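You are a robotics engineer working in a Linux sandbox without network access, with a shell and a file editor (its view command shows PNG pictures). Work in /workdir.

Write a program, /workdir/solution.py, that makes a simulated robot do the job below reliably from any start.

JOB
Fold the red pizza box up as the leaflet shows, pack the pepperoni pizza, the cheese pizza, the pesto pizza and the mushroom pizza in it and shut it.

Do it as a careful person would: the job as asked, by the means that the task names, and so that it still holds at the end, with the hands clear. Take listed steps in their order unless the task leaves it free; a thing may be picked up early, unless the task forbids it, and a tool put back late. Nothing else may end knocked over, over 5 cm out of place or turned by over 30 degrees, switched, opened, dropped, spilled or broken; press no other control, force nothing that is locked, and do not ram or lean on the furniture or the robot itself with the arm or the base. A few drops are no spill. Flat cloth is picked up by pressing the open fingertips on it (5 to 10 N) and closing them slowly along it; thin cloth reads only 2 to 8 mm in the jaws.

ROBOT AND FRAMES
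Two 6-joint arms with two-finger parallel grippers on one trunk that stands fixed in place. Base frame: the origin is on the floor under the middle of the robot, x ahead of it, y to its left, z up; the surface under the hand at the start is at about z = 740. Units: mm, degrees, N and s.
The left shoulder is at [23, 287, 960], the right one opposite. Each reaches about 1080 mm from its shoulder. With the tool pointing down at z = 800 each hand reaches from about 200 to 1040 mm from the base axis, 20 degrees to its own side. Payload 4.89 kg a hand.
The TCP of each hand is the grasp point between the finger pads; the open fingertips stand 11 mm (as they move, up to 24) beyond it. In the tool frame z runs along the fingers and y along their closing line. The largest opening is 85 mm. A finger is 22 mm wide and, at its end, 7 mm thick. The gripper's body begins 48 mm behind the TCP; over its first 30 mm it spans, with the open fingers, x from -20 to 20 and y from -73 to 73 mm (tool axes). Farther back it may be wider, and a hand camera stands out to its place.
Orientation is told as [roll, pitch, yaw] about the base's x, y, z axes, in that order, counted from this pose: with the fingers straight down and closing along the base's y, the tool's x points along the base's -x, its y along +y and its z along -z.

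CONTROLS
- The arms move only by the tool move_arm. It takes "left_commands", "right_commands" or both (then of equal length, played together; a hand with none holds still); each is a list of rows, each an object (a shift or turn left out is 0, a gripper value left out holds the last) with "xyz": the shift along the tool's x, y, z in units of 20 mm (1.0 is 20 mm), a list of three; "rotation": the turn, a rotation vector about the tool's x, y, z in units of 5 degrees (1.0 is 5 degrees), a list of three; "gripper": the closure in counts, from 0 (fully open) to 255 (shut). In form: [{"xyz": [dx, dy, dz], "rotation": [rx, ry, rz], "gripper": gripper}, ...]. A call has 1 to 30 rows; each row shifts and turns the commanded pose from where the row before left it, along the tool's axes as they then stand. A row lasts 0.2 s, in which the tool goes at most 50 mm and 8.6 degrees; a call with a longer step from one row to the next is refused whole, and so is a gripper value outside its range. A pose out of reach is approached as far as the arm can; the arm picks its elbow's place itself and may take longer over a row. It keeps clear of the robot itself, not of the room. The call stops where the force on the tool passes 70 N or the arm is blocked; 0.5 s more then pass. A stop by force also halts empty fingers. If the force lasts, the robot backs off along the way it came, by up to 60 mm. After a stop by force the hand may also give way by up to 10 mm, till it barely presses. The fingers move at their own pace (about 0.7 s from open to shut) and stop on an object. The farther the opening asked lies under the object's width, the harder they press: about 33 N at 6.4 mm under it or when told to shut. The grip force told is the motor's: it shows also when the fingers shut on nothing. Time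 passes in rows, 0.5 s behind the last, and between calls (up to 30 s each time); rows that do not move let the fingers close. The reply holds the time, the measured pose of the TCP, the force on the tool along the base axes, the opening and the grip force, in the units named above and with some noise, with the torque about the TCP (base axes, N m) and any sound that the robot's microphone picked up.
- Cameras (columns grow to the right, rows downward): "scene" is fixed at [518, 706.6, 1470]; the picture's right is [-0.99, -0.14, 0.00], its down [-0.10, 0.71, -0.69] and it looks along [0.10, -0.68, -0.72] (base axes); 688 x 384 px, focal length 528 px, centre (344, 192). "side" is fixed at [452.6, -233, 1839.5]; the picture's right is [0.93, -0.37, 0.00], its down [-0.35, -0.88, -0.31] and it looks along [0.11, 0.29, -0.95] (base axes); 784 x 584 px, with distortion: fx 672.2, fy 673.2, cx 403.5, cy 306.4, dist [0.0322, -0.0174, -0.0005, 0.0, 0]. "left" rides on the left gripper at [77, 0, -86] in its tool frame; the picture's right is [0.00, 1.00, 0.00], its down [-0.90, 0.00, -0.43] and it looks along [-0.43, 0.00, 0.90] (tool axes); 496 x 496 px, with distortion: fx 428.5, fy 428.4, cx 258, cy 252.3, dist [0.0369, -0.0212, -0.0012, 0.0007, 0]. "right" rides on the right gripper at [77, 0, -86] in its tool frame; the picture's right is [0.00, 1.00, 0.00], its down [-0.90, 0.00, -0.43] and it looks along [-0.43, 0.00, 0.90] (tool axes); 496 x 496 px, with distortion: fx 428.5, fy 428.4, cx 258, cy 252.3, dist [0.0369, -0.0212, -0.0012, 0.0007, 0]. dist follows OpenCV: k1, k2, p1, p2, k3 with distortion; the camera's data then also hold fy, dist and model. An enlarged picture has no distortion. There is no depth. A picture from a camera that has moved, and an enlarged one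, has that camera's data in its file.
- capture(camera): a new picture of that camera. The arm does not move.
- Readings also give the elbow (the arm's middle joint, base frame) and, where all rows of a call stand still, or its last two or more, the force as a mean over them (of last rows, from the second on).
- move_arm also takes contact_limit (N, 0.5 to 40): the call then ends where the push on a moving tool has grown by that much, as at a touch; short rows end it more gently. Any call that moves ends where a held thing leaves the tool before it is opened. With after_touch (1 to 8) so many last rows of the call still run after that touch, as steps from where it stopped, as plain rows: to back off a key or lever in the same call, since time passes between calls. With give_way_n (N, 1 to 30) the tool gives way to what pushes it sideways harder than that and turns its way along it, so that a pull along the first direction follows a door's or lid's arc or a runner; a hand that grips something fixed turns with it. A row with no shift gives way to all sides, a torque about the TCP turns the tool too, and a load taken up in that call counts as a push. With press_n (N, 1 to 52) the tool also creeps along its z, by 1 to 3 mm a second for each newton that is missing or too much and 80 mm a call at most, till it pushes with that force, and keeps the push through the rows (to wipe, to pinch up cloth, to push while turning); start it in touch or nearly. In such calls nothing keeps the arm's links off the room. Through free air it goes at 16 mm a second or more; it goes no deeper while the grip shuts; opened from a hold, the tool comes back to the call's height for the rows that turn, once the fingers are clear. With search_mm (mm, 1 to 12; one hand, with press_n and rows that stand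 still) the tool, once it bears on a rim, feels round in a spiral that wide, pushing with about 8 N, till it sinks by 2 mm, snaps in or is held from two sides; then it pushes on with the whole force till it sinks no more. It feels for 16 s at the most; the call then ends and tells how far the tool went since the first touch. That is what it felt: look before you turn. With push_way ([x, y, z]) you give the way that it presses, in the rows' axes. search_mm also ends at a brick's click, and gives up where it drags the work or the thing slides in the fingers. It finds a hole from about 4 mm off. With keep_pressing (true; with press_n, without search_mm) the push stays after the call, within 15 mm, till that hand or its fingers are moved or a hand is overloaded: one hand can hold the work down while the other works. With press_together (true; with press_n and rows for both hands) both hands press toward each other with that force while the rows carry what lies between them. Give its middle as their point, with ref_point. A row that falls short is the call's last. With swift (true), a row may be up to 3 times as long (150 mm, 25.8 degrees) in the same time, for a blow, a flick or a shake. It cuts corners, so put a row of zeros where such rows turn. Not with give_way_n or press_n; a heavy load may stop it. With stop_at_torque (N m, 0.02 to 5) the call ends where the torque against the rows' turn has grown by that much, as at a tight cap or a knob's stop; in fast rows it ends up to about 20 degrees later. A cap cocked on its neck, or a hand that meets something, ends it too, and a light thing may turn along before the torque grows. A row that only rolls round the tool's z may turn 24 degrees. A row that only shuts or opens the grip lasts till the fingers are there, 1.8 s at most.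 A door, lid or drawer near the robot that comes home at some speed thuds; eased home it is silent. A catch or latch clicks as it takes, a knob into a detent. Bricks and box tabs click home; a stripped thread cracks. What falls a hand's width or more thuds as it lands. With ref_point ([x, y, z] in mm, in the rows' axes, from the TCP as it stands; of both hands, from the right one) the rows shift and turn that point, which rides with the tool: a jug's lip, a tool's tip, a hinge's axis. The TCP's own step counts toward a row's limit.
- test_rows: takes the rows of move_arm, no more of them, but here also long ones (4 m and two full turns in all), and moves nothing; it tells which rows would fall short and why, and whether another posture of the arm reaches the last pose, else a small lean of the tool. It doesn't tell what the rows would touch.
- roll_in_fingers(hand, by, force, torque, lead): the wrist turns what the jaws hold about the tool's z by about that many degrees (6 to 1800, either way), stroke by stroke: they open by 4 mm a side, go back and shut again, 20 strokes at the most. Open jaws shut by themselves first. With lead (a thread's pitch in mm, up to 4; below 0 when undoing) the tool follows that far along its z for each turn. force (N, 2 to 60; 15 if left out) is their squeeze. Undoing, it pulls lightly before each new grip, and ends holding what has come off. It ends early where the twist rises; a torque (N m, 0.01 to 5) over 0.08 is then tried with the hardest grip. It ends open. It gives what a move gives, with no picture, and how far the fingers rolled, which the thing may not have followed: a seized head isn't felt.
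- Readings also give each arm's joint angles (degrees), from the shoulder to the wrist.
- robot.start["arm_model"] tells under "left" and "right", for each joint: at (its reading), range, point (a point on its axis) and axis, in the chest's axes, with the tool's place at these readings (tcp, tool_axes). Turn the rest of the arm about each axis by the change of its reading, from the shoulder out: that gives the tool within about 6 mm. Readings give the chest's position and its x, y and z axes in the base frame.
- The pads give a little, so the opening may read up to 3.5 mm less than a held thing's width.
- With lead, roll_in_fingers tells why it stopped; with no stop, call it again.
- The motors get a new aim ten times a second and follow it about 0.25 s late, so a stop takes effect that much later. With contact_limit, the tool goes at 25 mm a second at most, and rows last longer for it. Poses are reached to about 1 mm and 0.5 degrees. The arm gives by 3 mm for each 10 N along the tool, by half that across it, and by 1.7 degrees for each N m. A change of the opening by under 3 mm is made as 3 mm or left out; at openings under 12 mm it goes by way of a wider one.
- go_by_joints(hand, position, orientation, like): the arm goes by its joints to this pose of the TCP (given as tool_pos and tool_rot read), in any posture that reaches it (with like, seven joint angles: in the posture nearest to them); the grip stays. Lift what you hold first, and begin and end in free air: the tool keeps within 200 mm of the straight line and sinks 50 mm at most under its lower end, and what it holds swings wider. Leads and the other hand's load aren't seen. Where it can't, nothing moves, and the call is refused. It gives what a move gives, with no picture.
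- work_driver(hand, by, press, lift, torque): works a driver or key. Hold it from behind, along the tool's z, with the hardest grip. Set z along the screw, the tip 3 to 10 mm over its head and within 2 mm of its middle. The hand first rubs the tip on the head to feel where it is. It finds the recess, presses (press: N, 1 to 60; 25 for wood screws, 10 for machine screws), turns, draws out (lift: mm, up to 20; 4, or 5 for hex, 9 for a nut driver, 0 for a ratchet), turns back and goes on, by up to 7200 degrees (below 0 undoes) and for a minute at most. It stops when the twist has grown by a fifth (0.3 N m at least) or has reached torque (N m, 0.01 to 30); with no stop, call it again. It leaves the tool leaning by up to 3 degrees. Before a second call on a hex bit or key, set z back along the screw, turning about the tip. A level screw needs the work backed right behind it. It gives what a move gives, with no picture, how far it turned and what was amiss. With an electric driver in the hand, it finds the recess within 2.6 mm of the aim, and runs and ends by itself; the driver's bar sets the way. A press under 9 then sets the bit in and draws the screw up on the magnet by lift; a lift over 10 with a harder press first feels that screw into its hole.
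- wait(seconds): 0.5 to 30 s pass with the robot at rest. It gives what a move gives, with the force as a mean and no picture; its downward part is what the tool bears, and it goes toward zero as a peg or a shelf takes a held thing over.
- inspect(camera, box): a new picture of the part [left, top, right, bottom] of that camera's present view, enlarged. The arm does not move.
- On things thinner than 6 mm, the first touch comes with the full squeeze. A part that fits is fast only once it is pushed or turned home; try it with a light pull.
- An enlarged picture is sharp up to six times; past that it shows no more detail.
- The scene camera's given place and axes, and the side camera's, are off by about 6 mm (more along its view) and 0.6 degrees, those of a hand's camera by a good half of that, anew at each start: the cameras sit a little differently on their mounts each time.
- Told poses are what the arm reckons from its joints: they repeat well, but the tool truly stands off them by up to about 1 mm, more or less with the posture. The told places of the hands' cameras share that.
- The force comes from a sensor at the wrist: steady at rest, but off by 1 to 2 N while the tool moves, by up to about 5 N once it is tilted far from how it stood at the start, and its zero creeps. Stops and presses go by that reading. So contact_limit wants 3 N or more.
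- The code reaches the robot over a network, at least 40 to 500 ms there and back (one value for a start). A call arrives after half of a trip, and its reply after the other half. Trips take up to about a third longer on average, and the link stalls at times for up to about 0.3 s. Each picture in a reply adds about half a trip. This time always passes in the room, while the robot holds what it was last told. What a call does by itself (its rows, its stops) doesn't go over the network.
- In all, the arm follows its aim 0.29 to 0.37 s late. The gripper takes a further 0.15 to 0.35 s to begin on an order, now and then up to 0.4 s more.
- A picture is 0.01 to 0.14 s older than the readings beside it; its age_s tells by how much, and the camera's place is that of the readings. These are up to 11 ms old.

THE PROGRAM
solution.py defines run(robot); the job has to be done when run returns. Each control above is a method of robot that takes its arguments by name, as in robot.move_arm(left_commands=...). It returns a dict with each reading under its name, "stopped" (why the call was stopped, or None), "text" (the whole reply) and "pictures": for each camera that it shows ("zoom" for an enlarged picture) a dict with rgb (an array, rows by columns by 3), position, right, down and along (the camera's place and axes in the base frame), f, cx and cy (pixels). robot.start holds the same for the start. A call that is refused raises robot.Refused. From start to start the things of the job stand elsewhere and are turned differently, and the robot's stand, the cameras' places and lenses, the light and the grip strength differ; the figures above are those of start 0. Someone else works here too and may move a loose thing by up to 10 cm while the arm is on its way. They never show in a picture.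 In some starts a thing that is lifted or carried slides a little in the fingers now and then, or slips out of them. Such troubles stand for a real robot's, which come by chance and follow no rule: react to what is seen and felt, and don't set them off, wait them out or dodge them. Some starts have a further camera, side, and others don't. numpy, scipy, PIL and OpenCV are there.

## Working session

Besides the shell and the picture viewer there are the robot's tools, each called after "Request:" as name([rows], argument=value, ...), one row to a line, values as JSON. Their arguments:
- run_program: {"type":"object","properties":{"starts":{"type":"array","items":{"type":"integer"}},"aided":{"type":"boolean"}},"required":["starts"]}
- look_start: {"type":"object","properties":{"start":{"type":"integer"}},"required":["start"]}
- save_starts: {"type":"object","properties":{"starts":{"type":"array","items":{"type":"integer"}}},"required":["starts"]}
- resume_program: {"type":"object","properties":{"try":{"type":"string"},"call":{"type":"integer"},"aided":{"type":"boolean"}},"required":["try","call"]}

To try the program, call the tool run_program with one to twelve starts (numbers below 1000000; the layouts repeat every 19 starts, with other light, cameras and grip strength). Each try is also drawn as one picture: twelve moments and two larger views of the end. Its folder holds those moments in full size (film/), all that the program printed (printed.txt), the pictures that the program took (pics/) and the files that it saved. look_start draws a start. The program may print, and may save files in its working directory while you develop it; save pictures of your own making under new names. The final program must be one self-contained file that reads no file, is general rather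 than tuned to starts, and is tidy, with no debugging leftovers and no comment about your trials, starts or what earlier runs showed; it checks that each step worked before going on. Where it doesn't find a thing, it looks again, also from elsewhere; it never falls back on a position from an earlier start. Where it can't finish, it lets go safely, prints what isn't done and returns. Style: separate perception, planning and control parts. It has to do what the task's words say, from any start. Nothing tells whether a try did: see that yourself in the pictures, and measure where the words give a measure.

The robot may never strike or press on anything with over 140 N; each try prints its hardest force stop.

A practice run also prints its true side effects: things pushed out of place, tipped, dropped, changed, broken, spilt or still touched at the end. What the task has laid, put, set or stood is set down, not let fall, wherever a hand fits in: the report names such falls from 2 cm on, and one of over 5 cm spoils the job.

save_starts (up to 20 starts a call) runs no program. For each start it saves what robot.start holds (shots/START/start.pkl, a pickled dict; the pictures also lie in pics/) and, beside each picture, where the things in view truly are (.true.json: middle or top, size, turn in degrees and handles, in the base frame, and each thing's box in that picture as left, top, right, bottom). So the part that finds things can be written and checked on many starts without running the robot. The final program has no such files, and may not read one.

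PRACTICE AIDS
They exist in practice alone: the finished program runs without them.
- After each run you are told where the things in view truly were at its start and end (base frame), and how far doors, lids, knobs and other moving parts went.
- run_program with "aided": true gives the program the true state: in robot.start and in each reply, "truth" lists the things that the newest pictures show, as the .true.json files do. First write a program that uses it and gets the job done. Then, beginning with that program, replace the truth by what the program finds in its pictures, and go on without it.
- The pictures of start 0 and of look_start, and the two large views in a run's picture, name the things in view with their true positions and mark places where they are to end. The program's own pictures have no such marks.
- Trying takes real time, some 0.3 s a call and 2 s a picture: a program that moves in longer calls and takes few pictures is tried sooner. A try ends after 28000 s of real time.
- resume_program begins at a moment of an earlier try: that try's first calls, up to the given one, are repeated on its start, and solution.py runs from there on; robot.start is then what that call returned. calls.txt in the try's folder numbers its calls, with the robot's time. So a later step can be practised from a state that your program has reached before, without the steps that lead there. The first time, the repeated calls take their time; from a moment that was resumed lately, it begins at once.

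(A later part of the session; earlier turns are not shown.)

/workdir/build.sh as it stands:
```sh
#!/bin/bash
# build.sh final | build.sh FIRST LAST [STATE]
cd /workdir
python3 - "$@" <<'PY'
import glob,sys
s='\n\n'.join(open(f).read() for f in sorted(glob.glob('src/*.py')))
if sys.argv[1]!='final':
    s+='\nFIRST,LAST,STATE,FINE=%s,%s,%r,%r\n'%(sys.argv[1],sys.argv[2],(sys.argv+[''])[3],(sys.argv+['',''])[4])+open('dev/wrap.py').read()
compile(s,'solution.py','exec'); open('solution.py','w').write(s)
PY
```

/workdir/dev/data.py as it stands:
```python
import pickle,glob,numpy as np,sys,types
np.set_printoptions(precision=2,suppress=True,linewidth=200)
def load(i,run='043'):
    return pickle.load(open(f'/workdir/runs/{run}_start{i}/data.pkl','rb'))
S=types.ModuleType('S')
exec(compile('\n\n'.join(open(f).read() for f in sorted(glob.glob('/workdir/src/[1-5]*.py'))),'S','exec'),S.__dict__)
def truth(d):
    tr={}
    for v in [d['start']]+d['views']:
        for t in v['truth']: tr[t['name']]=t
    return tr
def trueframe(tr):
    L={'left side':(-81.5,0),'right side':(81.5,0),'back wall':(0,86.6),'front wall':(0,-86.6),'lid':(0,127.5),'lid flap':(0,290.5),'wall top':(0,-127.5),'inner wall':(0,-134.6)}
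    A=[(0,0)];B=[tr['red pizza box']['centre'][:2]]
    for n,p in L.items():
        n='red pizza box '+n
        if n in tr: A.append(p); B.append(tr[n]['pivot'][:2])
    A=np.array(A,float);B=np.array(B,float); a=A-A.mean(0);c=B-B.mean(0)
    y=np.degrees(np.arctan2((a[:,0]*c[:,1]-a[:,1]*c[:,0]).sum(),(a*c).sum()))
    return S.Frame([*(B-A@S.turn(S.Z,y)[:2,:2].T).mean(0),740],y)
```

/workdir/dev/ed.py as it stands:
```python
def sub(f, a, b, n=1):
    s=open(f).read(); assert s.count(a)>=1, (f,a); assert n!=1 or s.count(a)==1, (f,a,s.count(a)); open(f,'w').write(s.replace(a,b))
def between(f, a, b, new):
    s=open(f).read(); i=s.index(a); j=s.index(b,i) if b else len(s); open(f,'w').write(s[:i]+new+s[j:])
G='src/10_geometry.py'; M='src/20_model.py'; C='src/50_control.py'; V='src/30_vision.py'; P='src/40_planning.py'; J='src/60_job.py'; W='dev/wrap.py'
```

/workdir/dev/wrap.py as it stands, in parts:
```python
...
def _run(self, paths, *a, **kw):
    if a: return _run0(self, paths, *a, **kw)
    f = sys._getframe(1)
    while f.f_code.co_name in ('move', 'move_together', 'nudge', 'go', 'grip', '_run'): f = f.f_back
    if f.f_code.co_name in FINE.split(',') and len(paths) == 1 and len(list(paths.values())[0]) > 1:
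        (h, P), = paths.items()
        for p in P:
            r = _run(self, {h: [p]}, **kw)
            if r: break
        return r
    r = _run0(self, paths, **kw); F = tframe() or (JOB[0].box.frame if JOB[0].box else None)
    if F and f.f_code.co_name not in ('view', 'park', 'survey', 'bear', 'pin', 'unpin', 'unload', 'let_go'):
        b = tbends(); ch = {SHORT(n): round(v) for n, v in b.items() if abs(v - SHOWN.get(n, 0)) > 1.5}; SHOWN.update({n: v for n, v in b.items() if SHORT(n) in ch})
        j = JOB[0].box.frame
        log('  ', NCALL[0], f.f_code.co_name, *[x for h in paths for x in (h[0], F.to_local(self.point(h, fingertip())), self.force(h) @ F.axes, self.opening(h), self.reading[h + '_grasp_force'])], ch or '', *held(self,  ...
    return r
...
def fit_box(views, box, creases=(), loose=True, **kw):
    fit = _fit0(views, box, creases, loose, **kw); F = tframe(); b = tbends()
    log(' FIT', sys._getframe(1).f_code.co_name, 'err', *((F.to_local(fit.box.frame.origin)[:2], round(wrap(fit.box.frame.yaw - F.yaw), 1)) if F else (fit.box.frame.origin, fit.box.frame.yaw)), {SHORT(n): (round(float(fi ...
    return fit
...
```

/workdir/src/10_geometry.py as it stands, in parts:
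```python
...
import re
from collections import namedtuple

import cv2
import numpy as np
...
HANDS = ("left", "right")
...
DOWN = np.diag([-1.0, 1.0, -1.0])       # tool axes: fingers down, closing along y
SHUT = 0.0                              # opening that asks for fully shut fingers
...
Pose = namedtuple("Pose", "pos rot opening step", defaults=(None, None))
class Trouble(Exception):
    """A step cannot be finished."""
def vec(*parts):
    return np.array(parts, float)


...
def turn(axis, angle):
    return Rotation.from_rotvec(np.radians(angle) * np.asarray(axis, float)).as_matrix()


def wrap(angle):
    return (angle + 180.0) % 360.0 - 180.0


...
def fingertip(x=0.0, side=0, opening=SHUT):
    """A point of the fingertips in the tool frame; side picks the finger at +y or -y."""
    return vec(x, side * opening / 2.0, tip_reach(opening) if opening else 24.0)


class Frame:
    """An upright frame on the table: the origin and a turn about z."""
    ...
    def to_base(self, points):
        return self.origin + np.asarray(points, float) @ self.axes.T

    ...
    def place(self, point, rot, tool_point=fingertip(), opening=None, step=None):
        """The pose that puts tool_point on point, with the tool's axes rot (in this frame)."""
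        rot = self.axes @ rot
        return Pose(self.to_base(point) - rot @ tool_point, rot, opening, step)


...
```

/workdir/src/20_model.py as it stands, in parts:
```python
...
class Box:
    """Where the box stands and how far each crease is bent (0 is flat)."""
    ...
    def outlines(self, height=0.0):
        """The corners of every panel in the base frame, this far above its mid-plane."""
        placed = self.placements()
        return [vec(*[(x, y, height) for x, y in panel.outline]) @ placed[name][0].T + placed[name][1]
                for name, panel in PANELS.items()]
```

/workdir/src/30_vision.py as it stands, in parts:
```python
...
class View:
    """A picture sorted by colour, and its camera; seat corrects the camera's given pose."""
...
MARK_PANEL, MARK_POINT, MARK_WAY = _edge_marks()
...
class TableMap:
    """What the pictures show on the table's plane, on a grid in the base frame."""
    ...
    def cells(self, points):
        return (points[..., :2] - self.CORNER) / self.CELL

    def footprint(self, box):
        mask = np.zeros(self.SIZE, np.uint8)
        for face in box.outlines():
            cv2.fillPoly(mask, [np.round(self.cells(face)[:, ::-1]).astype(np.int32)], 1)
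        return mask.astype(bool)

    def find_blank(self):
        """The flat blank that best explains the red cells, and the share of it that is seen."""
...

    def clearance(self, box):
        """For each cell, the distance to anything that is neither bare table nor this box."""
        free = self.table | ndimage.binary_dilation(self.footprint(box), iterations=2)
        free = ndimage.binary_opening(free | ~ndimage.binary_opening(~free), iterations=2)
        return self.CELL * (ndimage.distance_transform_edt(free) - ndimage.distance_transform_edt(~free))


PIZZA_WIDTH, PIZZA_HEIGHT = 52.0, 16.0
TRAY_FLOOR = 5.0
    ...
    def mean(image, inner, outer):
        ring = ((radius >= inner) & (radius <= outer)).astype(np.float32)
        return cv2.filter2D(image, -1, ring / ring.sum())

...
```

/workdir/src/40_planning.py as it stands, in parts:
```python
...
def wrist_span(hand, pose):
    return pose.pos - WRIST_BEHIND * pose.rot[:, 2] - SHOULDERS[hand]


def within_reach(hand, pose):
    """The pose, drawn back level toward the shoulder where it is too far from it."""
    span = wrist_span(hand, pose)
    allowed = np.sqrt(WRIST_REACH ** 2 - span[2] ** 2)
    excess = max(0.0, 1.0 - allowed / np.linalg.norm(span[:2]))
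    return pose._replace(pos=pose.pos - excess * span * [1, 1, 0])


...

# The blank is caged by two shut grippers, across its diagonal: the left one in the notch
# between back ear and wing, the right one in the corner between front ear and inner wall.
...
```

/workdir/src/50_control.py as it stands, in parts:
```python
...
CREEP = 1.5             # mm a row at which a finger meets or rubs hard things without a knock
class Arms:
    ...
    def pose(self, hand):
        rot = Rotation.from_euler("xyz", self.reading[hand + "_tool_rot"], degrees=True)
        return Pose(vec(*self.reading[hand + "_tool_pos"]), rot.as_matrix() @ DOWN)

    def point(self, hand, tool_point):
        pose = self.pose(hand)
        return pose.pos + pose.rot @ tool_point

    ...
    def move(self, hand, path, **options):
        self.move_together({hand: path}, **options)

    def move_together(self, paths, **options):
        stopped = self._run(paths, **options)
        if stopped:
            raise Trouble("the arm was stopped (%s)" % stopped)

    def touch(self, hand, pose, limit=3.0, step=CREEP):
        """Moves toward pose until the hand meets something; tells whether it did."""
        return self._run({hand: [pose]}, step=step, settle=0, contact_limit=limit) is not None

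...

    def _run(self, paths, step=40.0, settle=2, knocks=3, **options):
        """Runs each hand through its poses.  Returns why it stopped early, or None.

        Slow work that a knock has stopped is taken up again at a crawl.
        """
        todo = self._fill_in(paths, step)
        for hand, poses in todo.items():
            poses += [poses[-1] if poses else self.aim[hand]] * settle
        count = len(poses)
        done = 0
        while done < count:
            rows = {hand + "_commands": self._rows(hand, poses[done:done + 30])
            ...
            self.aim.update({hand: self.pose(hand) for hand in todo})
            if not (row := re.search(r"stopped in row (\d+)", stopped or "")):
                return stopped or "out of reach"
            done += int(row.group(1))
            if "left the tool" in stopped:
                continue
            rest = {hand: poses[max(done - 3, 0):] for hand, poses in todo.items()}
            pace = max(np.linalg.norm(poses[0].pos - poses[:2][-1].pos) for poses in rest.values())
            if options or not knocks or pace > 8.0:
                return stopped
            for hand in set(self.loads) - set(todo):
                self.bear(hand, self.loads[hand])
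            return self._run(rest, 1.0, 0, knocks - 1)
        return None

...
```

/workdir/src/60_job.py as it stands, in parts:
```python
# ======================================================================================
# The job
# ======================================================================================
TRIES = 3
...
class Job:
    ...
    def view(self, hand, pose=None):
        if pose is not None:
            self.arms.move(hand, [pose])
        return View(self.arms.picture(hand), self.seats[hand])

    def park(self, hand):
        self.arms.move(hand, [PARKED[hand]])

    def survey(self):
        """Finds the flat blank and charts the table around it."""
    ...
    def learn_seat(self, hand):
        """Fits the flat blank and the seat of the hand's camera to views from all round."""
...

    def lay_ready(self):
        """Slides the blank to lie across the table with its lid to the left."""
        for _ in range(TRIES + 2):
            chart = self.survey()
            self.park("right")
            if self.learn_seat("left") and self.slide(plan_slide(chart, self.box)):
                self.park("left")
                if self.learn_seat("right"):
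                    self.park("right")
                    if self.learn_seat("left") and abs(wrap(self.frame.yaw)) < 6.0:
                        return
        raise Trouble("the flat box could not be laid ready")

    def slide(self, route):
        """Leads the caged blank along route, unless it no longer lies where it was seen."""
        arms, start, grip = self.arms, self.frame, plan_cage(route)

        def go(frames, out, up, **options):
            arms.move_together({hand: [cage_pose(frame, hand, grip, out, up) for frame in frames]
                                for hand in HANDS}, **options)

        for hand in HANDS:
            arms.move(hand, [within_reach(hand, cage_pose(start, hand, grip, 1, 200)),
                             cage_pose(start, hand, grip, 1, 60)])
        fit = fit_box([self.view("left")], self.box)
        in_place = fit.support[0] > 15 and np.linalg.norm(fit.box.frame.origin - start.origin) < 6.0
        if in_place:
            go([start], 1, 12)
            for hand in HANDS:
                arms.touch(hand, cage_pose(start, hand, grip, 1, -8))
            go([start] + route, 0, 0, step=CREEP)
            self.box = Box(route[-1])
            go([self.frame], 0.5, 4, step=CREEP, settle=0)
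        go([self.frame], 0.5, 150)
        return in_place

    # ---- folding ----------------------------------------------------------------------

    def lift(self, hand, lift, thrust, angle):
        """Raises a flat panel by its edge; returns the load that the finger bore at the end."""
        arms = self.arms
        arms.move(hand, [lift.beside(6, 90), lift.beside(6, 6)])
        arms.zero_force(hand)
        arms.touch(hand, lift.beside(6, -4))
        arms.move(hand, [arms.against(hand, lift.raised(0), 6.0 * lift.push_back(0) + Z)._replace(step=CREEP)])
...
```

```bash
cd /workdir && PYTHONPATH=dev python3 - <<'E'
from ed import *
s=open(P).read()
a=s.index("# The blank is caged by two shut grippers")
b=s.index("# ======================================================================================\n# Planning: the folds")
new='''# Two shut grippers cage the blank by inner corners on its opposite flanks (+1 right, -1 left):
# the notch between back ear and wing, or the nook between front ear and inner wall.
# entry leads from the finger's spot in the corner to where it is set down on the table.
Corner = namedtuple("Corner", "spot entry")
NOTCH = {s: Corner((s * 106.0, 138.8, -1.6), (s * 20.0, 10.0, 0.0)) for s in (1, -1)}
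NOOK = {s: Corner((s * 91.0, -142.6, -1.6), (s * 12.0, -12.0, 0.0)) for s in (1, -1)}
Cage = namedtuple("Cage", "left right spin")
CAGES = [Cage(left[s], right[-s], spin) for left, right in ((NOTCH, NOOK), (NOOK, NOTCH), (NOTCH, NOTCH))
         for s in (1, -1) for spin in (0.0, 180.0)]


def plan_slide(room, start):
    """Frames that take the blank, clear of other things, to lie with its lid to the left."""
    rim = MARK_POINT[::3]

    def crowding(frame, wanted):
        lack = np.maximum(wanted - room(frame.to_base(rim)), 0.0)
        return lack.max() ** 2 + np.mean(lack ** 2)

    wish = vec(590.0, 40.0, start.origin[2])
    places = [Frame(wish + [x, y, 0], 0.0) for x in range(-20, 31, 10) for y in range(-20, 141, 10)]
    goal = min(places, key=lambda frame: crowding(frame, 55.0) + np.linalg.norm(frame.origin - wish))
    middle = vec(0, 70, 0)
    first, last = start.to_base(middle), goal.to_base(middle)

    def route(detour, count):
        frames = []
        for part in np.linspace(0.0, 1.0, count + 1)[1:]:
            yaw = (1.0 - part) * wrap(start.yaw)
            at = first + part * (last - first) + np.sin(np.pi * part) * detour
            frames.append(Frame(at - turn(Z, yaw) @ middle, yaw))
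        return frames

    detours = [vec(x, y, 0) for x in range(-80, 81, 20) for y in range(-80, 141, 20)]
    return route(min(detours, key=lambda detour: np.linalg.norm(detour) + sum(
        crowding(frame, 35.0) for frame in route(detour, 16))), 36)


def cage_pose(frame, hand, cage, out=0.0, up=0.0):
    """A hand in the cage (out = 0) or clear of it (out = 1)."""
    spot, entry = getattr(cage, hand)
    return frame.place(vec(*spot) + out * vec(*entry) + up * Z, turn(Z, cage.spin) @ DOWN, opening=SHUT)


def plan_cage(room, start, route, cages):
    """The cage that leads the blank farthest along route, and the frames up to there."""
    def suits(cage, frame, out):
        poses = {hand: cage_pose(frame, hand, cage, out) for hand in HANDS}
        return (poses["left"].pos[1] - poses["right"].pos[1] > 130.0 and abs(wrap(frame.yaw + cage.spin)) < 125.0
                and all(room(pose.pos[None])[0] > 2.0 + 12.0 * out for pose in poses.values()))

    def stretch(cage, frames):
        return max(np.linalg.norm(wrist_span(hand, cage_pose(frame, hand, cage)))
                   for frame in [start] + frames for hand in HANDS)

    plans = [(cage, list(takewhile(lambda frame: suits(cage, frame, 0.0), route)))
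             for cage in cages if suits(cage, start, 1.0)]
    return max(plans, key=lambda plan: (len(plan[1]), -stretch(*plan)), default=(None, []))


'''
open(P,'w').write(s[:a]+new+s[b:])
sub(G,"from collections import namedtuple\n","from collections import namedtuple\nfrom itertools import takewhile\n")
s=open(V).read()
a=s.index("    def clearance(self, box):"); b=s.index("PIZZA_WIDTH, PIZZA_HEIGHT")
open(V,'w').write(s[:a]+'''    def room(self, box):
        """A function that tells how far points are from all that is neither bare table nor this box."""
        free = self.table | ndimage.binary_dilation(self.footprint(box), iterations=2)
        free = ndimage.binary_opening(free | ~ndimage.binary_opening(~free), iterations=2)
        distance = self.CELL * (ndimage.distance_transform_edt(free) - ndimage.distance_transform_edt(~free))
        return lambda points: ndimage.map_coordinates(distance, self.cells(points).T, order=1)


'''+s[b:])
s=open(J).read()
a=s.index("    def lay_ready(self):"); b=s.index("    # ---- folding ---")
open(J,'w').write(s[:a]+'''    def lay_ready(self):
        """Slides the blank to lie across the table with its lid to the left."""
        failed = []
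        for _ in range(3 * TRIES):
            chart = self.survey()
            self.park("right")
            if not self.learn_seat("left"):
                continue
            room = chart.room(self.box)
            route = plan_slide(room, self.frame)
            cage, leg = plan_cage(room, self.frame, route, [cage for cage in CAGES if cage not in failed])
            if not leg:
                failed = []
            elif not self.reach_over(cage):
                continue
            elif not self.slide(cage, leg):
                failed.append(cage)
            elif len(leg) < len(route):
                failed = []
            elif self.lies_ready():
                return
        raise Trouble("the flat box could not be laid ready")

    def lead(self, cage, frames, out, up, **options):
        self.arms.move_together({hand: [cage_pose(frame, hand, cage, out, up) for frame in frames]
                                 for hand in HANDS}, **options)

    def reach_over(self, cage):
        """Brings the hands over the cage's corners, if the blank still lies where it was seen."""
        for hand in HANDS:
            self.arms.move(hand, [within_reach(hand, cage_pose(self.frame, hand, cage, 1, 200)),
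                                  cage_pose(self.frame, hand, cage, 1, 60)])
        fit = fit_box([self.view("left")], self.box)
        if fit.support[0] > 15 and np.linalg.norm(fit.box.frame.origin - self.frame.origin) < 6.0:
            return True
        self.lead(cage, [self.frame], 1, 150)
        return False

    def slide(self, cage, route):
        """Leads the caged blank along route; tells whether the fingers found the table and got there."""
        arms, start = self.arms, self.frame
        self.lead(cage, [start], 1, 12)
        for hand in HANDS:
            arms.touch(hand, cage_pose(start, hand, cage, 1, -8))
        arrived = all(arms.point(hand, fingertip())[2] > self.table - 3.0 for hand in HANDS)
        if arrived:
            try:
                self.lead(cage, [start] + route, 0, 0, step=CREEP)
                self.box = Box(route[-1])
                self.lead(cage, [self.frame], 0.5, 4, step=CREEP, settle=0)
            except Trouble:
                arrived = False
        arms.move_together({hand: [Pose(arms.aim[hand].pos + 150.0 * Z, arms.aim[hand].rot)] for hand in HANDS})
        return arrived

    def lies_ready(self):
        """Looks the blank over with each hand in turn; tells whether it lies straight."""
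        for hand, other in (("right", "left"), ("left", "right")):
            self.park(other)
            if not self.learn_seat(hand):
                return False
        return abs(wrap(self.frame.yaw)) < 6.0

'''+s[b:])
sub(C,"def _run(self, paths, step=40.0, settle=2, knocks=3, **options):","def _run(self, paths, step=40.0, settle=2, knocks=(), **options):")
sub(C,"Slow work that a knock has stopped is taken up again at a crawl.","Slow work that a knock has stopped is taken up again at a crawl, once for each place.")
sub(C,"""            if options or not knocks or pace > 8.0:
                return stopped
""","""            place = np.concatenate([poses[0].pos for poses in rest.values()])
            if options or pace > 8.0 or len(knocks) == 3 or any(np.abs(place - at).max() < 5.0 for at in knocks):
                return stopped
""")
sub(C,"knocks - 1)","(*knocks, place))")
sub(W,"'move', 'move_together', 'nudge', 'go',","'move', 'move_together', 'nudge', 'lead',")
E
cat > dev/t_chart.py <<'E'
import sys; sys.path.insert(0,'dev')
from data import *
import cv2,time
ims=[]
for i in range(10):
    d=load(i)
    views=[S.View(v['pic'],np.zeros(6)) for v in d['views'][:2]]
    ch=S.TableMap(views,740.); box,seen=ch.find_blank(); room=ch.room(box)
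    t=time.time()
    im=np.zeros(ch.SIZE+(3,),np.uint8); im[ch.table]=(160,200,220); im[ch.card]=(0,0,200)
    im=cv2.resize(im,None,fx=2,fy=2,interpolation=0)
    st=box.frame
    for k in range(3):
        route=S.plan_slide(room,st); cage,leg=S.plan_cage(room,st,route,S.CAGES)
        print(i,st.origin,st.yaw,round(seen,2),cage and (cage.left.spot[:2],cage.right.spot[:2],cage.spin),len(leg),round(time.time()-t,1))
        for f in leg:
            for h,c in (('left',(0,255,0)),('right',(255,0,0))):
                cv2.circle(im,tuple((2*ch.cells(S.cage_pose(f,h,cage).pos))[::-1].astype(int).tolist()),2,c,-1)
        for face in S.Box(leg[-1]).outlines(): cv2.polylines(im,[(2*ch.cells(face)[:,::-1]).astype(np.int32)],True,(255,255,255),1)
        if len(leg)==len(route): break
        st=leg[-1]
    ims.append(im[::-1,::-1][100:,60:-60])
cv2.imwrite('dev/m.png',cv2.resize(np.vstack([np.hstack(ims[:5]),np.hstack(ims[5:])]),None,fx=.6,fy=.6,interpolation=cv2.INTER_AREA))
E
python3 dev/t_chart.py
```

```text
0 [492. 100. 740.] -105.0 0.95 ((-106.0, 138.8), (106.0, 138.8), 0.0) 23 0.1
0 [621.29  52.05 740.  ] -37.91666666666667 0.95 ((-106.0, 138.8), (91.0, -142.6), 0.0) 36 0.2
1 [528.  76. 740.] -30.0 0.95 ((106.0, 138.8), (-91.0, -142.6), 0.0) 36 0.1
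2 [484. -32. 740.] -51.0 0.95 ((-106.0, 138.8), (91.0, -142.6), 0.0) 36 0.1
3 [712.  80. 740.] -15.0 0.94 ((-106.0, 138.8), (91.0, -142.6), 0.0) 36 0.1
4 [664.  76. 740.] -84.0 0.97 ((-106.0, 138.8), (91.0, -142.6), 0.0) 36 0.1
5 [416. 116. 740.] -33.0 0.87 ((-106.0, 138.8), (91.0, -142.6), 0.0) 36 0.1
6 [704. 100. 740.] 45.0 0.96 ((106.0, 138.8), (-91.0, -142.6), 0.0) 36 0.1
7 [424. 136. 740.] -27.0 0.88 ((-106.0, 138.8), (91.0, -142.6), 0.0) 36 0.1
8 [464. -60. 740.] -90.0 0.91 ((-106.0, 138.8), (106.0, 138.8), 0.0) 20 0.1
8 [559.51   0.52 740.  ] -40.0 0.91 ((-106.0, 138.8), (91.0, -142.6), 0.0) 36 0.2
9 [432. 140. 740.] -93.0 0.83 ((-106.0, 138.8), (106.0, 138.8), 0.0) 21 0.1
9 [548.12  72.21 740.  ] -38.75000000000001 0.83 ((-106.0, 138.8), (91.0, -142.6), 0.0) 36 0.2
```

View /workdir/dev/m.png

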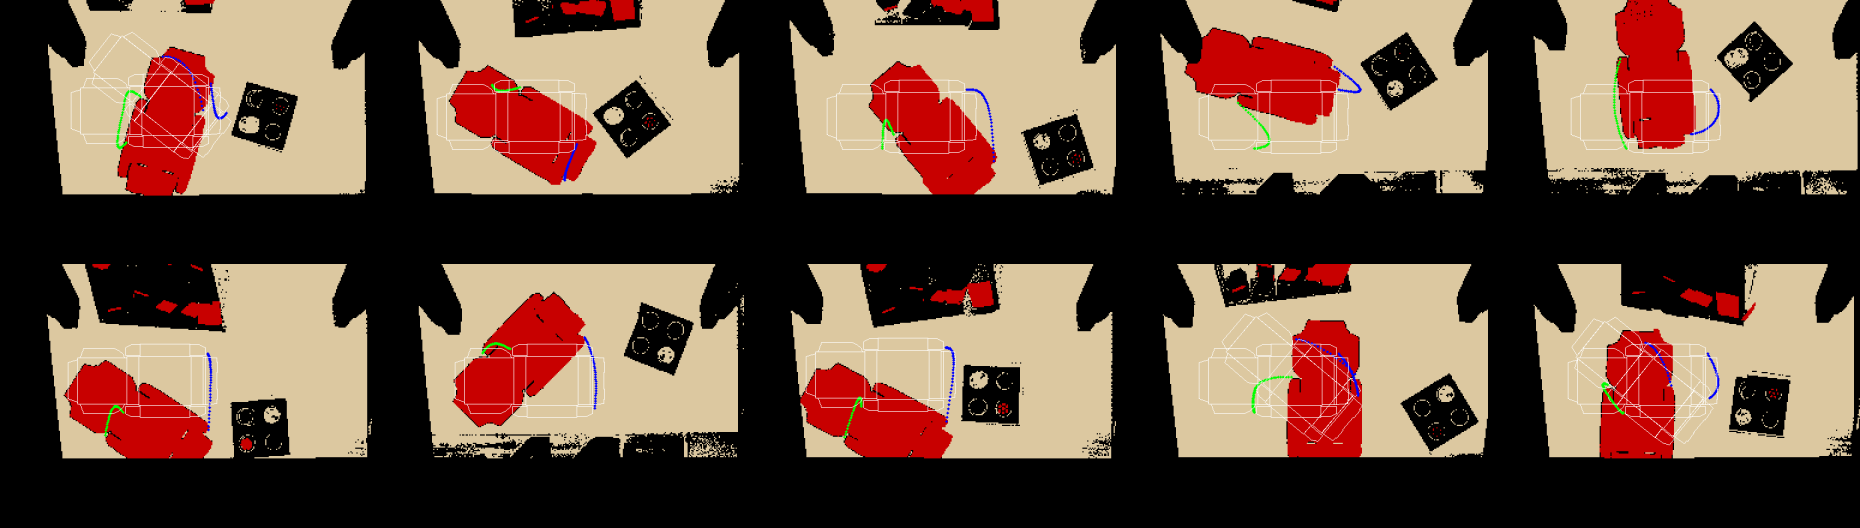

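```bash
cd /workdir && ./build.sh 0 10
```

```text
(no output)
```

Request:
run_program(starts=[8,9,11,14,16,10], aided=true)

```text
start 8: the program ran to its end; ended at 1050 s after 415 calls; force stops 0; side effects: none; picture: runs/061_start8/film.png
truly, at the start (base frame, mm): red pizza box middle [462.0, -62.0, 741.0], turned -90.0 degrees; pepperoni pizza middle [421.0, -425.0, 753.0], turned -59.0 degrees; red pizza box inside top [464.0, -62.0, 743.0], turned -90.0 degrees; cheese pizza middle [466.0, -500.0, 753.0], turned -19.0 degrees; pesto pizza middle [496.0, -379.0, 753.0], turned 21.0 degrees; mushroom pizza middle [542.0, -454.0, 753.0], turned 61.0 degrees; red pizza box left side middle [463.0, 40.0, 741.0], turned to 0.0 degrees (shut 90.0, open 0.0); red pizza box back wall middle [569.0, -63.0, 741.0], turned to -0.0 degrees (shut 90.0, open 0.0); red pizza box front wall middle [355.0, -62.0, 741.0], turned to -0.0 degrees (shut 90.0, open 0.0); red pizza box left back ear middle [569.0, 39.0, 741.0], turned to 0.0 degrees (shut 90.0, open 0.0); red pizza box right side middle [462.0, -165.0, 741.0], turned to 0.0 degrees (shut 90.0, open 0.0); red pizza box left front ear middle [354.0, 40.0, 741.0], turned to -0.0 degrees (shut 90.0, open 0.0); red pizza box wall top middle [331.0, -62.0, 741.0], turned to -0.0 degrees (shut 90.0, open 0.0); red pizza box right back ear middle [568.0, -165.0, 741.0], turned to 0.0 degrees (shut 90.0, open 0.0); red pizza box inner wall middle [308.0, -62.0, 741.0], turned to -0.0 degrees (shut 90.0, open 0.0); red pizza box right front ear middle [353.0, -164.0, 741.0], turned to -0.0 degrees (shut 90.0, open 0.0)
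truly, at the end (base frame, mm): red pizza box middle [590.0, 38.0, 741.0], turned 1.0 degrees; pepperoni pizza middle [624.0, 71.0, 751.0], turned -79.0 degrees; red pizza box inside top [590.0, 39.0, 743.0], turned 1.0 degrees; cheese pizza middle [561.0, 70.0, 751.0], turned -29.0 degrees; pesto pizza middle [621.0, 6.0, 751.0], turned 51.0 degrees; mushroom pizza middle [560.0, 6.0, 751.0], turned 61.0 degrees; red pizza box left lid wing middle [513.0, 41.0, 766.0], turned to 90.7 degrees (shut 90.0, open 0.0); red pizza box left side middle [508.0, 37.0, 762.0], turned to 89.2 degrees (shut 90.0, open 0.0); red pizza box lid middle [590.0, 45.0, 781.0], turned to 93.8 degrees (shut 90.0, open 0.0); red pizza box left back ear middle [531.0, 120.0, 762.0], turned to 89.3 degrees (shut 90.0, open 0.0); red pizza box wall top middle [591.0, -46.0, 783.0], turned to 90.5 degrees (shut 90.0, open 0.0); red pizza box left front ear middle [535.0, -46.0, 762.0], turned to 89.5 degrees (shut 90.0, open 0.0); red pizza box lid flap middle [591.0, -38.0, 764.0], turned to 85.6 degrees (shut 90.0, open 0.0); red pizza box back wall middle [589.0, 125.0, 762.0], turned to 87.0 degrees (shut 90.0, open 0.0); red pizza box inner wall middle [591.0, -42.0, 762.0], turned to 88.5 degrees (shut 90.0, open 0.0); red pizza box front wall middle [591.0, -49.0, 762.0], turned to 89.3 degrees (shut 90.0, open 0.0)
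truly, parts that move: red pizza box left side turns from 90 (shut) to 0 (open) degrees: 0 at the start, 0 to 146.5 on the way, 89.2 at the end; red pizza box back wall turns from 90 (shut) to 0 (open) degrees: -0 at the start, -0 to 90.6 on the way, 87 at the end; red pizza box front wall turns from 90 (shut) to 0 (open) degrees: -0 at the start, -0 to 90.8 on the way, 89.3 at the end; red pizza box left back ear turns from 90 (shut) to 0 (open) degrees: 0 at the start, -28 to 150.9 on the way, 89.3 at the end; red pizza box right side turns from 90 (shut) to 0 (open) degrees: 0 at the start, 0 to 145 on the way, 89.2 at the end; red pizza box left front ear turns from 90 (shut) to 0 (open) degrees: -0 at the start, -28 to 143.8 on the way, 89.5 at the end; red pizza box wall top turns from 90 (shut) to 0 (open) degrees: -0 at the start, -0 to 98.1 on the way, 90.5 at the end; red pizza box right back ear turns from 90 (shut) to 0 (open) degrees: 0 at the start, -25.2 to 150.7 on the way, 89.3 at the end
The box is folded, packed and shut.

start 9: the program ran to its end; ended at 305 s after 127 calls; force stops 0; side effects: none; picture: runs/061_start9/film.png
truly, at the start (base frame, mm): red pizza box middle [433.0, 140.0, 741.0], turned -92.0 degrees; pepperoni pizza middle [539.0, -317.0, 753.0], turned 83.0 degrees; red pizza box inside top [435.0, 140.0, 743.0], turned -92.0 degrees; cheese pizza middle [550.0, -229.0, 753.0], turned 123.0 degrees; pesto pizza middle [452.0, -306.0, 753.0], turned 163.0 degrees; mushroom pizza middle [463.0, -218.0, 753.0], turned -157.0 degrees; red pizza box lid middle [642.0, 133.0, 741.0], turned to 0.0 degrees (shut 90.0, open 0.0); red pizza box left lid wing middle [648.0, 225.0, 741.0], turned to 0.0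 degrees (shut 90.0, open 0.0); red pizza box lid flap middle [739.0, 129.0, 741.0], turned to 0.0 degrees (shut 90.0, open 0.0); red pizza box right lid wing middle [641.0, 40.0, 741.0], turned to 0.0 degrees (shut 90.0, open 0.0); red pizza box back wall middle [540.0, 136.0, 741.0], turned to -0.0 degrees (shut 90.0, open 0.0); red pizza box left back ear middle [543.0, 238.0, 741.0], turned to 0.0 degrees (shut 90.0, open 0.0); red pizza box right back ear middle [536.0, 34.0, 741.0], turned to 0.0 degrees (shut 90.0, open 0.0); pizza project tray middle [501.0, -268.0, 748.0], turned 83.0 degrees; pizza box leaflet middle [897.0, -28.0, 873.0], turned -101.0 degrees; red pizza box left side middle [436.0, 242.0, 741.0], turned to 0.0 degrees (shut 90.0, open 0.0)
truly, at the end (base frame, mm): red pizza box middle [585.0, 61.0, 742.0], turned 0.0 degrees; pepperoni pizza middle [539.0, -317.0, 753.0], turned 83.0 degrees; red pizza box inside top [585.0, 63.0, 743.0], turned 0.0 degrees; cheese pizza middle [550.0, -229.0, 753.0], turned 123.0 degrees; pesto pizza middle [452.0, -306.0, 753.0], turned 163.0 degrees; mushroom pizza middle [463.0, -218.0, 753.0], turned -157.0 degrees; red pizza box back wall middle [586.0, 168.0, 742.0], turned to -0.0 degrees (shut 90.0, open 0.0); red pizza box right back ear middle [688.0, 167.0, 742.0], turned to 0.3 degrees (shut 90.0, open 0.0); red pizza box right side middle [687.0, 60.0, 742.0], turned to 0.1 degrees (shut 90.0, open 0.0); red pizza box lid middle [586.0, 270.0, 741.0], turned to 0.0 degrees (shut 90.0, open 0.0); red pizza box right lid wing middle [679.0, 272.0, 741.0], turned to -0.0 degrees (shut 90.0, open 0.0); red pizza box left back ear middle [484.0, 168.0, 742.0], turned to 0.1 degrees (shut 90.0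, open 0.0); red pizza box left side middle [483.0, 61.0, 742.0], turned to 0.1 degrees (shut 90.0, open 0.0); red pizza box left lid wing middle [494.0, 273.0, 741.0], turned to -0.0 degrees (shut 90.0, open 0.0); pizza project tray middle [501.0, -268.0, 748.0], turned 83.0 degrees; red pizza box front wall middle [585.0, -46.0, 742.0], turned to 0.1 degrees (shut 90.0, open 0.0)
truly, parts that move: red pizza box lid turns from 90 (shut) to 0 (open) degrees: 0 at the start, 0 to 0 on the way, 0 at the end; red pizza box left lid wing turns from 90 (shut) to 0 (open) degrees: 0 at the start, 0 to 0 on the way, -0 at the end; red pizza box lid flap turns from 90 (shut) to 0 (open) degrees: 0 at the start, 0 to 0 on the way, 0 at the end; red pizza box right lid wing turns from 90 (shut) to 0 (open) degrees: 0 at the start, 0 to 0 on the way, -0 at the end; red pizza box back wall turns from 90 (shut) to 0 (open) degrees: -0 at the start, -0 to 0.1 on the way, -0 at the end; red pizza box left back ear turns from 90 (shut) to 0 (open) degrees: 0 at the start, 0 to 0.1 on the way, 0.1 at the end; red pizza box right back ear turns from 90 (shut) to 0 (open) degrees: 0 at the start, 0 to 0.3 on the way, 0.3 at the end; red pizza box left side turns from 90 (shut) to 0 (open) degrees: 0 at the start, 0 to 0.1 on the way, 0.1 at the end
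Not done: folding the sides, folding the back ears, folding the front ears, rolling the front wall, locking the front wall, raising the back wall, folding the lid's wings, folding the lid's flap, packing the pizzas, shutting the lid; the right side does not stay up.

start 11: the program ran to its end; ended at 1094 s after 396 calls; force stops 0; side effects: none; picture: runs/061_start11/film.png
truly, at the start (base frame, mm): red pizza box middle [436.0, 72.0, 741.0], turned -39.0 degrees; pepperoni pizza middle [543.0, -338.0, 753.0], turned 34.0 degrees; red pizza box inside top [437.0, 74.0, 743.0], turned -39.0 degrees; cheese pizza middle [616.0, -288.0, 753.0], turned 74.0 degrees; pesto pizza middle [494.0, -265.0, 753.0], turned 114.0 degrees; mushroom pizza middle [567.0, -216.0, 753.0], turned 154.0 degrees; pizza project tray middle [555.0, -277.0, 748.0], turned 34.0 degrees; red pizza box right back ear middle [582.0, 91.0, 741.0], turned to 0.0 degrees (shut 90.0, open 0.0); red pizza box back wall middle [503.0, 156.0, 741.0], turned to -0.0 degrees (shut 90.0, open 0.0); red pizza box right side middle [515.0, 8.0, 741.0], turned to 0.0 degrees (shut 90.0, open 0.0); red pizza box right lid wing middle [641.0, 179.0, 741.0], turned to 0.0 degrees (shut 90.0, open 0.0); red pizza box lid middle [567.0, 235.0, 741.0], turned to 0.0 degrees (shut 90.0, open 0.0); red pizza box left back ear middle [424.0, 219.0, 741.0], turned to 0.0 degrees (shut 90.0, open 0.0); red pizza box left lid wing middle [497.0, 296.0, 741.0], turned to 0.0 degrees (shut 90.0, open 0.0); red pizza box left side middle [356.0, 137.0, 741.0], turned to 0.0 degrees (shut 90.0, open 0.0); red pizza box right front ear middle [447.0, -76.0, 741.0], turned to -0.0 degrees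 (shut 90.0, open 0.0)
truly, at the end (base frame, mm): red pizza box middle [592.0, 74.0, 741.0], turned -1.0 degrees; pepperoni pizza middle [627.0, 105.0, 751.0], turned 34.0 degrees; red pizza box inside top [592.0, 76.0, 743.0], turned -1.0 degrees; cheese pizza middle [563.0, 106.0, 751.0], turned 114.0 degrees; pesto pizza middle [623.0, 41.0, 751.0], turned 114.0 degrees; mushroom pizza middle [562.0, 43.0, 751.0], turned 154.0 degrees; red pizza box left lid wing middle [516.0, 81.0, 765.0], turned to 94.0 degrees (shut 90.0, open 0.0); red pizza box left side middle [511.0, 76.0, 762.0], turned to 89.2 degrees (shut 90.0, open 0.0); red pizza box lid middle [592.0, 81.0, 781.0], turned to 94.1 degrees (shut 90.0, open 0.0); red pizza box left back ear middle [536.0, 159.0, 762.0], turned to 89.3 degrees (shut 90.0, open 0.0); red pizza box left front ear middle [534.0, -8.0, 762.0], turned to 89.5 degrees (shut 90.0, open 0.0); red pizza box wall top middle [590.0, -9.0, 783.0], turned to 90.5 degrees (shut 90.0, open 0.0); red pizza box lid flap middle [590.0, -1.0, 763.0], turned to 85.3 degrees (shut 90.0, open 0.0); red pizza box back wall middle [594.0, 162.0, 762.0], turned to 87.0 degrees (shut 90.0, open 0.0); red pizza box inner wall middle [590.0, -5.0, 762.0], turned to 88.6 degrees (shut 90.0, open 0.0); red pizza box front wall middle [590.0, -13.0, 762.0], turned to 89.3 degrees (shut 90.0, open 0.0)
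truly, parts that move: red pizza box right back ear turns from 90 (shut) to 0 (open) degrees: 0 at the start, -22.1 to 148.4 on the way, 89.3 at the end; red pizza box back wall turns from 90 (shut) to 0 (open) degrees: -0 at the start, -0 to 90.6 on the way, 87 at the end; red pizza box right side turns from 90 (shut) to 0 (open) degrees: 0 at the start, 0 to 143.8 on the way, 89.2 at the end; red pizza box right lid wing turns from 90 (shut) to 0 (open) degrees: 0 at the start, 0 to 153.4 on the way, 91 at the end; red pizza box lid turns from 90 (shut) to 0 (open) degrees: 0 at the start, -2.9 to 94.1 on the way, 94.1 at the end; red pizza box left back ear turns from 90 (shut) to 0 (open) degrees: 0 at the start, -27.9 to 150.6 on the way, 89.3 at the end; red pizza box left lid wing turns from 90 (shut) to 0 (open) degrees: 0 at the start, -0.3 to 158.7 on the way, 94 at the end; red pizza box left side turns from 90 (shut) to 0 (open) degrees: 0 at the start, 0 to 146.4 on the way, 89.2 at the end
The box is folded, packed and shut.

start 14: the program ran to its end; ended at 1165 s after 428 calls; force stops 0; side effects: none; picture: runs/061_start14/film.png
truly, at the start (base frame, mm): red pizza box middle [427.0, -2.0, 741.0], turned -107.0 degrees; pepperoni pizza middle [446.0, -328.0, 753.0], turned 1.0 degrees; red pizza box inside top [429.0, -3.0, 743.0], turned -107.0 degrees; cheese pizza middle [534.0, -326.0, 753.0], turned 41.0 degrees; pesto pizza middle [444.0, -240.0, 753.0], turned 81.0 degrees; mushroom pizza middle [532.0, -238.0, 753.0], turned 121.0 degrees; red pizza box left lid wing middle [657.0, 26.0, 741.0], turned to 0.0 degrees (shut 90.0, open 0.0); red pizza box lid middle [628.0, -62.0, 741.0], turned to 0.0 degrees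 (shut 90.0, open 0.0); red pizza box left back ear middle [558.0, 65.0, 741.0], turned to 0.0 degrees (shut 90.0, open 0.0); red pizza box lid flap middle [721.0, -89.0, 741.0], turned to 0.0 degrees (shut 90.0, open 0.0); red pizza box back wall middle [530.0, -33.0, 741.0], turned to -0.0 degrees (shut 90.0, open 0.0); red pizza box right lid wing middle [604.0, -151.0, 741.0], turned to 0.0 degrees (shut 90.0, open 0.0); pizza box leaflet middle [937.0, 20.0, 873.0], turned -90.0 degrees; red pizza box left side middle [456.0, 96.0, 741.0], turned to 0.0 degrees (shut 90.0, open 0.0); red pizza box right back ear middle [500.0, -130.0, 741.0], turned to 0.0 degrees (shut 90.0, open 0.0); pizza project tray middle [489.0, -283.0, 748.0], turned 1.0 degrees
truly, at the end (base frame, mm): red pizza box middle [589.0, 47.0, 741.0], turned -2.0 degrees; pepperoni pizza middle [618.0, 79.0, 751.0], turned -8.0 degrees; red pizza box inside top [589.0, 49.0, 743.0], turned -2.0 degrees; cheese pizza middle [555.0, 80.0, 751.0], turned 42.0 degrees; pesto pizza middle [616.0, 15.0, 751.0], turned 82.0 degrees; mushroom pizza middle [555.0, 16.0, 751.0], turned 122.0 degrees; red pizza box left lid wing middle [513.0, 55.0, 765.0], turned to 90.9 degrees (shut 90.0, open 0.0); red pizza box left side middle [508.0, 50.0, 762.0], turned to 89.3 degrees (shut 90.0, open 0.0); red pizza box lid middle [589.0, 54.0, 780.0], turned to 94.4 degrees (shut 90.0, open 0.0); red pizza box left back ear middle [534.0, 133.0, 762.0], turned to 89.3 degrees (shut 90.0, open 0.0); red pizza box left front ear middle [530.0, -34.0, 762.0], turned to 89.5 degrees (shut 90.0, open 0.0); red pizza box wall top middle [586.0, -36.0, 783.0], turned to 90.7 degrees (shut 90.0, open 0.0); red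 pizza box lid flap middle [586.0, -28.0, 762.0], turned to 85.1 degrees (shut 90.0, open 0.0); red pizza box inner wall middle [586.0, -33.0, 762.0], turned to 88.4 degrees (shut 90.0, open 0.0); red pizza box back wall middle [592.0, 135.0, 762.0], turned to 87.0 degrees (shut 90.0, open 0.0); red pizza box front wall middle [586.0, -40.0, 762.0], turned to 89.3 degrees (shut 90.0, open 0.0)
truly, parts that move: red pizza box left lid wing turns from 90 (shut) to 0 (open) degrees: 0 at the start, -0.1 to 153.5 on the way, 90.9 at the end; red pizza box lid turns from 90 (shut) to 0 (open) degrees: 0 at the start, -2.9 to 94.4 on the way, 94.4 at the end; red pizza box left back ear turns from 90 (shut) to 0 (open) degrees: 0 at the start, -27.2 to 150.8 on the way, 89.3 at the end; red pizza box lid flap turns from 90 (shut) to 0 (open) degrees: 0 at the start, -0.4 to 102.4 on the way, 85.1 at the end; red pizza box back wall turns from 90 (shut) to 0 (open) degrees: -0 at the start, -0 to 90.6 on the way, 87 at the end; red pizza box right lid wing turns from 90 (shut) to 0 (open) degrees: 0 at the start, 0 to 161.5 on the way, 95.8 at the end; red pizza box left side turns from 90 (shut) to 0 (open) degrees: 0 at the start, 0 to 145.7 on the way, 89.3 at the end; red pizza box right back ear turns from 90 (shut) to 0 (open) degrees: 0 at the start, -25.4 to 145.5 on the way, 89.3 at the end
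The box is folded, packed and shut.

start 16: the program ran to its end; ended at 1145 s after 400 calls; force stops 0; side effects: none; picture: runs/061_start16/film.png
truly, at the start (base frame, mm): red pizza box middle [653.0, -82.0, 741.0], turned -94.0 degrees; pepperoni pizza middle [777.0, -291.0, 753.0], turned -164.0 degrees; red pizza box inside top [655.0, -82.0, 743.0], turned -94.0 degrees; cheese pizza middle [692.0, -315.0, 753.0], turned -124.0 degrees; pesto pizza middle [801.0, -375.0, 753.0], turned -84.0 degrees; mushroom pizza middle [717.0, -400.0, 753.0], turned -44.0 degrees; red pizza box left side middle [660.0, 20.0, 741.0], turned to 0.0 degrees (shut 90.0, open 0.0); red pizza box left front ear middle [552.0, 27.0, 741.0], turned to -0.0 degrees (shut 90.0, open 0.0); red pizza box left back ear middle [767.0, 12.0, 741.0], turned to 0.0 degrees (shut 90.0, open 0.0); red pizza box front wall middle [546.0, -75.0, 741.0], turned to -0.0 degrees (shut 90.0, open 0.0); red pizza box wall top middle [523.0, -73.0, 741.0], turned to 0.0 degrees (shut 90.0, open 0.0); red pizza box back wall middle [760.0, -89.0, 741.0], turned to -0.0 degrees (shut 90.0, open 0.0); red pizza box inner wall middle [499.0, -71.0, 741.0], turned to 0.0 degrees (shut 90.0, open 0.0); red pizza box right side middle [646.0, -184.0, 741.0], turned to 0.0 degrees (shut 90.0, open 0.0); red pizza box right front ear middle [538.0, -176.0, 741.0], turned to -0.0 degrees (shut 90.0, open 0.0); red pizza box left lid wing middle [871.0, -4.0, 741.0], turned to 0.0 degrees (shut 90.0, open 0.0)
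truly, at the end (base frame, mm): red pizza box middle [587.0, 39.0, 741.0], turned 0.0 degrees; pepperoni pizza middle [618.0, 72.0, 751.0], turned -133.0 degrees; red pizza box inside top [587.0, 41.0, 743.0], turned 0.0 degrees; cheese pizza middle [555.0, 71.0, 751.0], turned -94.0 degrees; pesto pizza middle [617.0, 8.0, 751.0], turned -43.0 degrees; mushroom pizza middle [554.0, 7.0, 751.0], turned -3.0 degrees; red pizza box left lid wing middle [512.0, 44.0, 765.0], turned to 97.4 degrees (shut 90.0, open 0.0); red pizza box left side middle [505.0, 39.0, 762.0], turned to 89.3 degrees (shut 90.0, open 0.0); red pizza box lid middle [587.0, 46.0, 780.0], turned to 94.3 degrees (shut 90.0, open 0.0); red pizza box left back ear middle [528.0, 123.0, 762.0], turned to 89.3 degrees (shut 90.0, open 0.0); red pizza box left front ear middle [531.0, -44.0, 762.0], turned to 89.5 degrees (shut 90.0, open 0.0); red pizza box wall top middle [587.0, -44.0, 783.0], turned to 90.3 degrees (shut 90.0, open 0.0); red pizza box lid flap middle [587.0, -36.0, 762.0], turned to 85.1 degrees (shut 90.0, open 0.0); red pizza box inner wall middle [587.0, -40.0, 762.0], turned to 88.7 degrees (shut 90.0, open 0.0); red pizza box back wall middle [587.0, 127.0, 762.0], turned to 87.0 degrees (shut 90.0, open 0.0); red pizza box front wall middle [587.0, -48.0, 762.0], turned to 89.3 degrees (shut 90.0, open 0.0)
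truly, parts that move: red pizza box left side turns from 90 (shut) to 0 (open) degrees: 0 at the start, 0 to 147.1 on the way, 89.3 at the end; red pizza box left front ear turns from 90 (shut) to 0 (open) degrees: -0 at the start, -30.6 to 147.7 on the way, 89.5 at the end; red pizza box left back ear turns from 90 (shut) to 0 (open) degrees: 0 at the start, -30.5 to 151.4 on the way, 89.3 at the end; red pizza box front wall turns from 90 (shut) to 0 (open) degrees: -0 at the start, -0 to 90.7 on the way, 89.3 at the end; red pizza box wall top turns from 90 (shut) to 0 (open) degrees: 0 at the start, 0 to 98.2 on the way, 90.3 at the end; red pizza box back wall turns from 90 (shut) to 0 (open) degrees: -0 at the start, -0 to 90.6 on the way, 87 at the end; red pizza box inner wall turns from 90 (shut) to 0 (open) degrees: 0 at the start, 0 to 109.3 on the way, 88.7 at the end; red pizza box right side turns from 90 (shut) to 0 (open) degrees: 0 at the start, 0 to 143.3 on the way, 89.3 at the end
The box is folded, packed and shut.

start 10: the program ran to its end; ended at 18 s after 11 calls; force stops 0; side effects: none; picture: runs/061_start10/film.png
truly, at the start (base frame, mm): red pizza box middle [591.0, 55.0, 741.0], turned -1.0 degrees; pepperoni pizza middle [610.0, -235.0, 753.0], turned -55.0 degrees; red pizza box inside top [591.0, 57.0, 743.0], turned -1.0 degrees; cheese pizza middle [661.0, -306.0, 753.0], turned -15.0 degrees; pesto pizza middle [681.0, -184.0, 753.0], turned 25.0 degrees; mushroom pizza middle [732.0, -255.0, 753.0], turned 65.0 degrees; red pizza box left side middle [489.0, 56.0, 741.0], turned to 0.0 degrees (shut 90.0, open 0.0); red pizza box back wall middle [593.0, 162.0, 741.0], turned to -0.0 degrees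 (shut 90.0, open 0.0); red pizza box left back ear middle [491.0, 163.0, 741.0], turned to 0.0 degrees (shut 90.0, open 0.0); red pizza box right side middle [694.0, 54.0, 741.0], turned to 0.0 degrees (shut 90.0, open 0.0); red pizza box front wall middle [590.0, -52.0, 741.0], turned to -0.0 degrees (shut 90.0, open 0.0); red pizza box left front ear middle [488.0, -52.0, 741.0], turned to -0.0 degrees (shut 90.0, open 0.0); red pizza box right back ear middle [695.0, 161.0, 741.0], turned to 0.0 degrees (shut 90.0, open 0.0); red pizza box wall top middle [590.0, -76.0, 741.0], turned to -0.0 degrees (shut 90.0, open 0.0); red pizza box lid middle [594.0, 264.0, 741.0], turned to 0.0 degrees (shut 90.0, open 0.0); red pizza box left lid wing middle [501.0, 268.0, 741.0], turned to 0.0 degrees (shut 90.0, open 0.0)
truly, at the end (base frame, mm): red pizza box middle [591.0, 55.0, 741.0], turned -1.0 degrees; pepperoni pizza middle [610.0, -235.0, 753.0], turned -55.0 degrees; red pizza box inside top [591.0, 57.0, 743.0], turned -1.0 degrees; cheese pizza middle [661.0, -306.0, 753.0], turned -15.0 degrees; pesto pizza middle [681.0, -184.0, 753.0], turned 25.0 degrees; mushroom pizza middle [732.0, -255.0, 753.0], turned 65.0 degrees
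truly, parts that move: red pizza box left side turns from 90 (shut) to 0 (open) degrees: 0 at the start, 0 to 0 on the way, 0 at the end; red pizza box back wall turns from 90 (shut) to 0 (open) degrees: -0 at the start, -0 to -0 on the way, -0 at the end; red pizza box left back ear turns from 90 (shut) to 0 (open) degrees: 0 at the start, 0 to 0 on the way, 0 at the end; red pizza box right side turns from 90 (shut) to 0 (open) degrees: 0 at the start, 0 to 0 on the way, 0 at the end; red pizza box front wall turns from 90 (shut) to 0 (open) degrees: -0 at the start, -0 to -0 on the way, -0 at the end; red pizza box left front ear turns from 90 (shut) to 0 (open) degrees: -0 at the start, -0 to -0 on the way, -0 at the end; red pizza box right back ear turns from 90 (shut) to 0 (open) degrees: 0 at the start, 0 to 0 on the way, 0 at the end; red pizza box wall top turns from 90 (shut) to 0 (open) degrees: -0 at the start, -0 to -0 on the way, -0 at the end
Not done: laying the box ready, folding the sides, folding the back ears, folding the front ears, rolling the front wall, locking the front wall, raising the back wall, folding the lid's wings, folding the lid's flap, packing the pizzas, shutting the lid; the flat box is not to be seen.
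```

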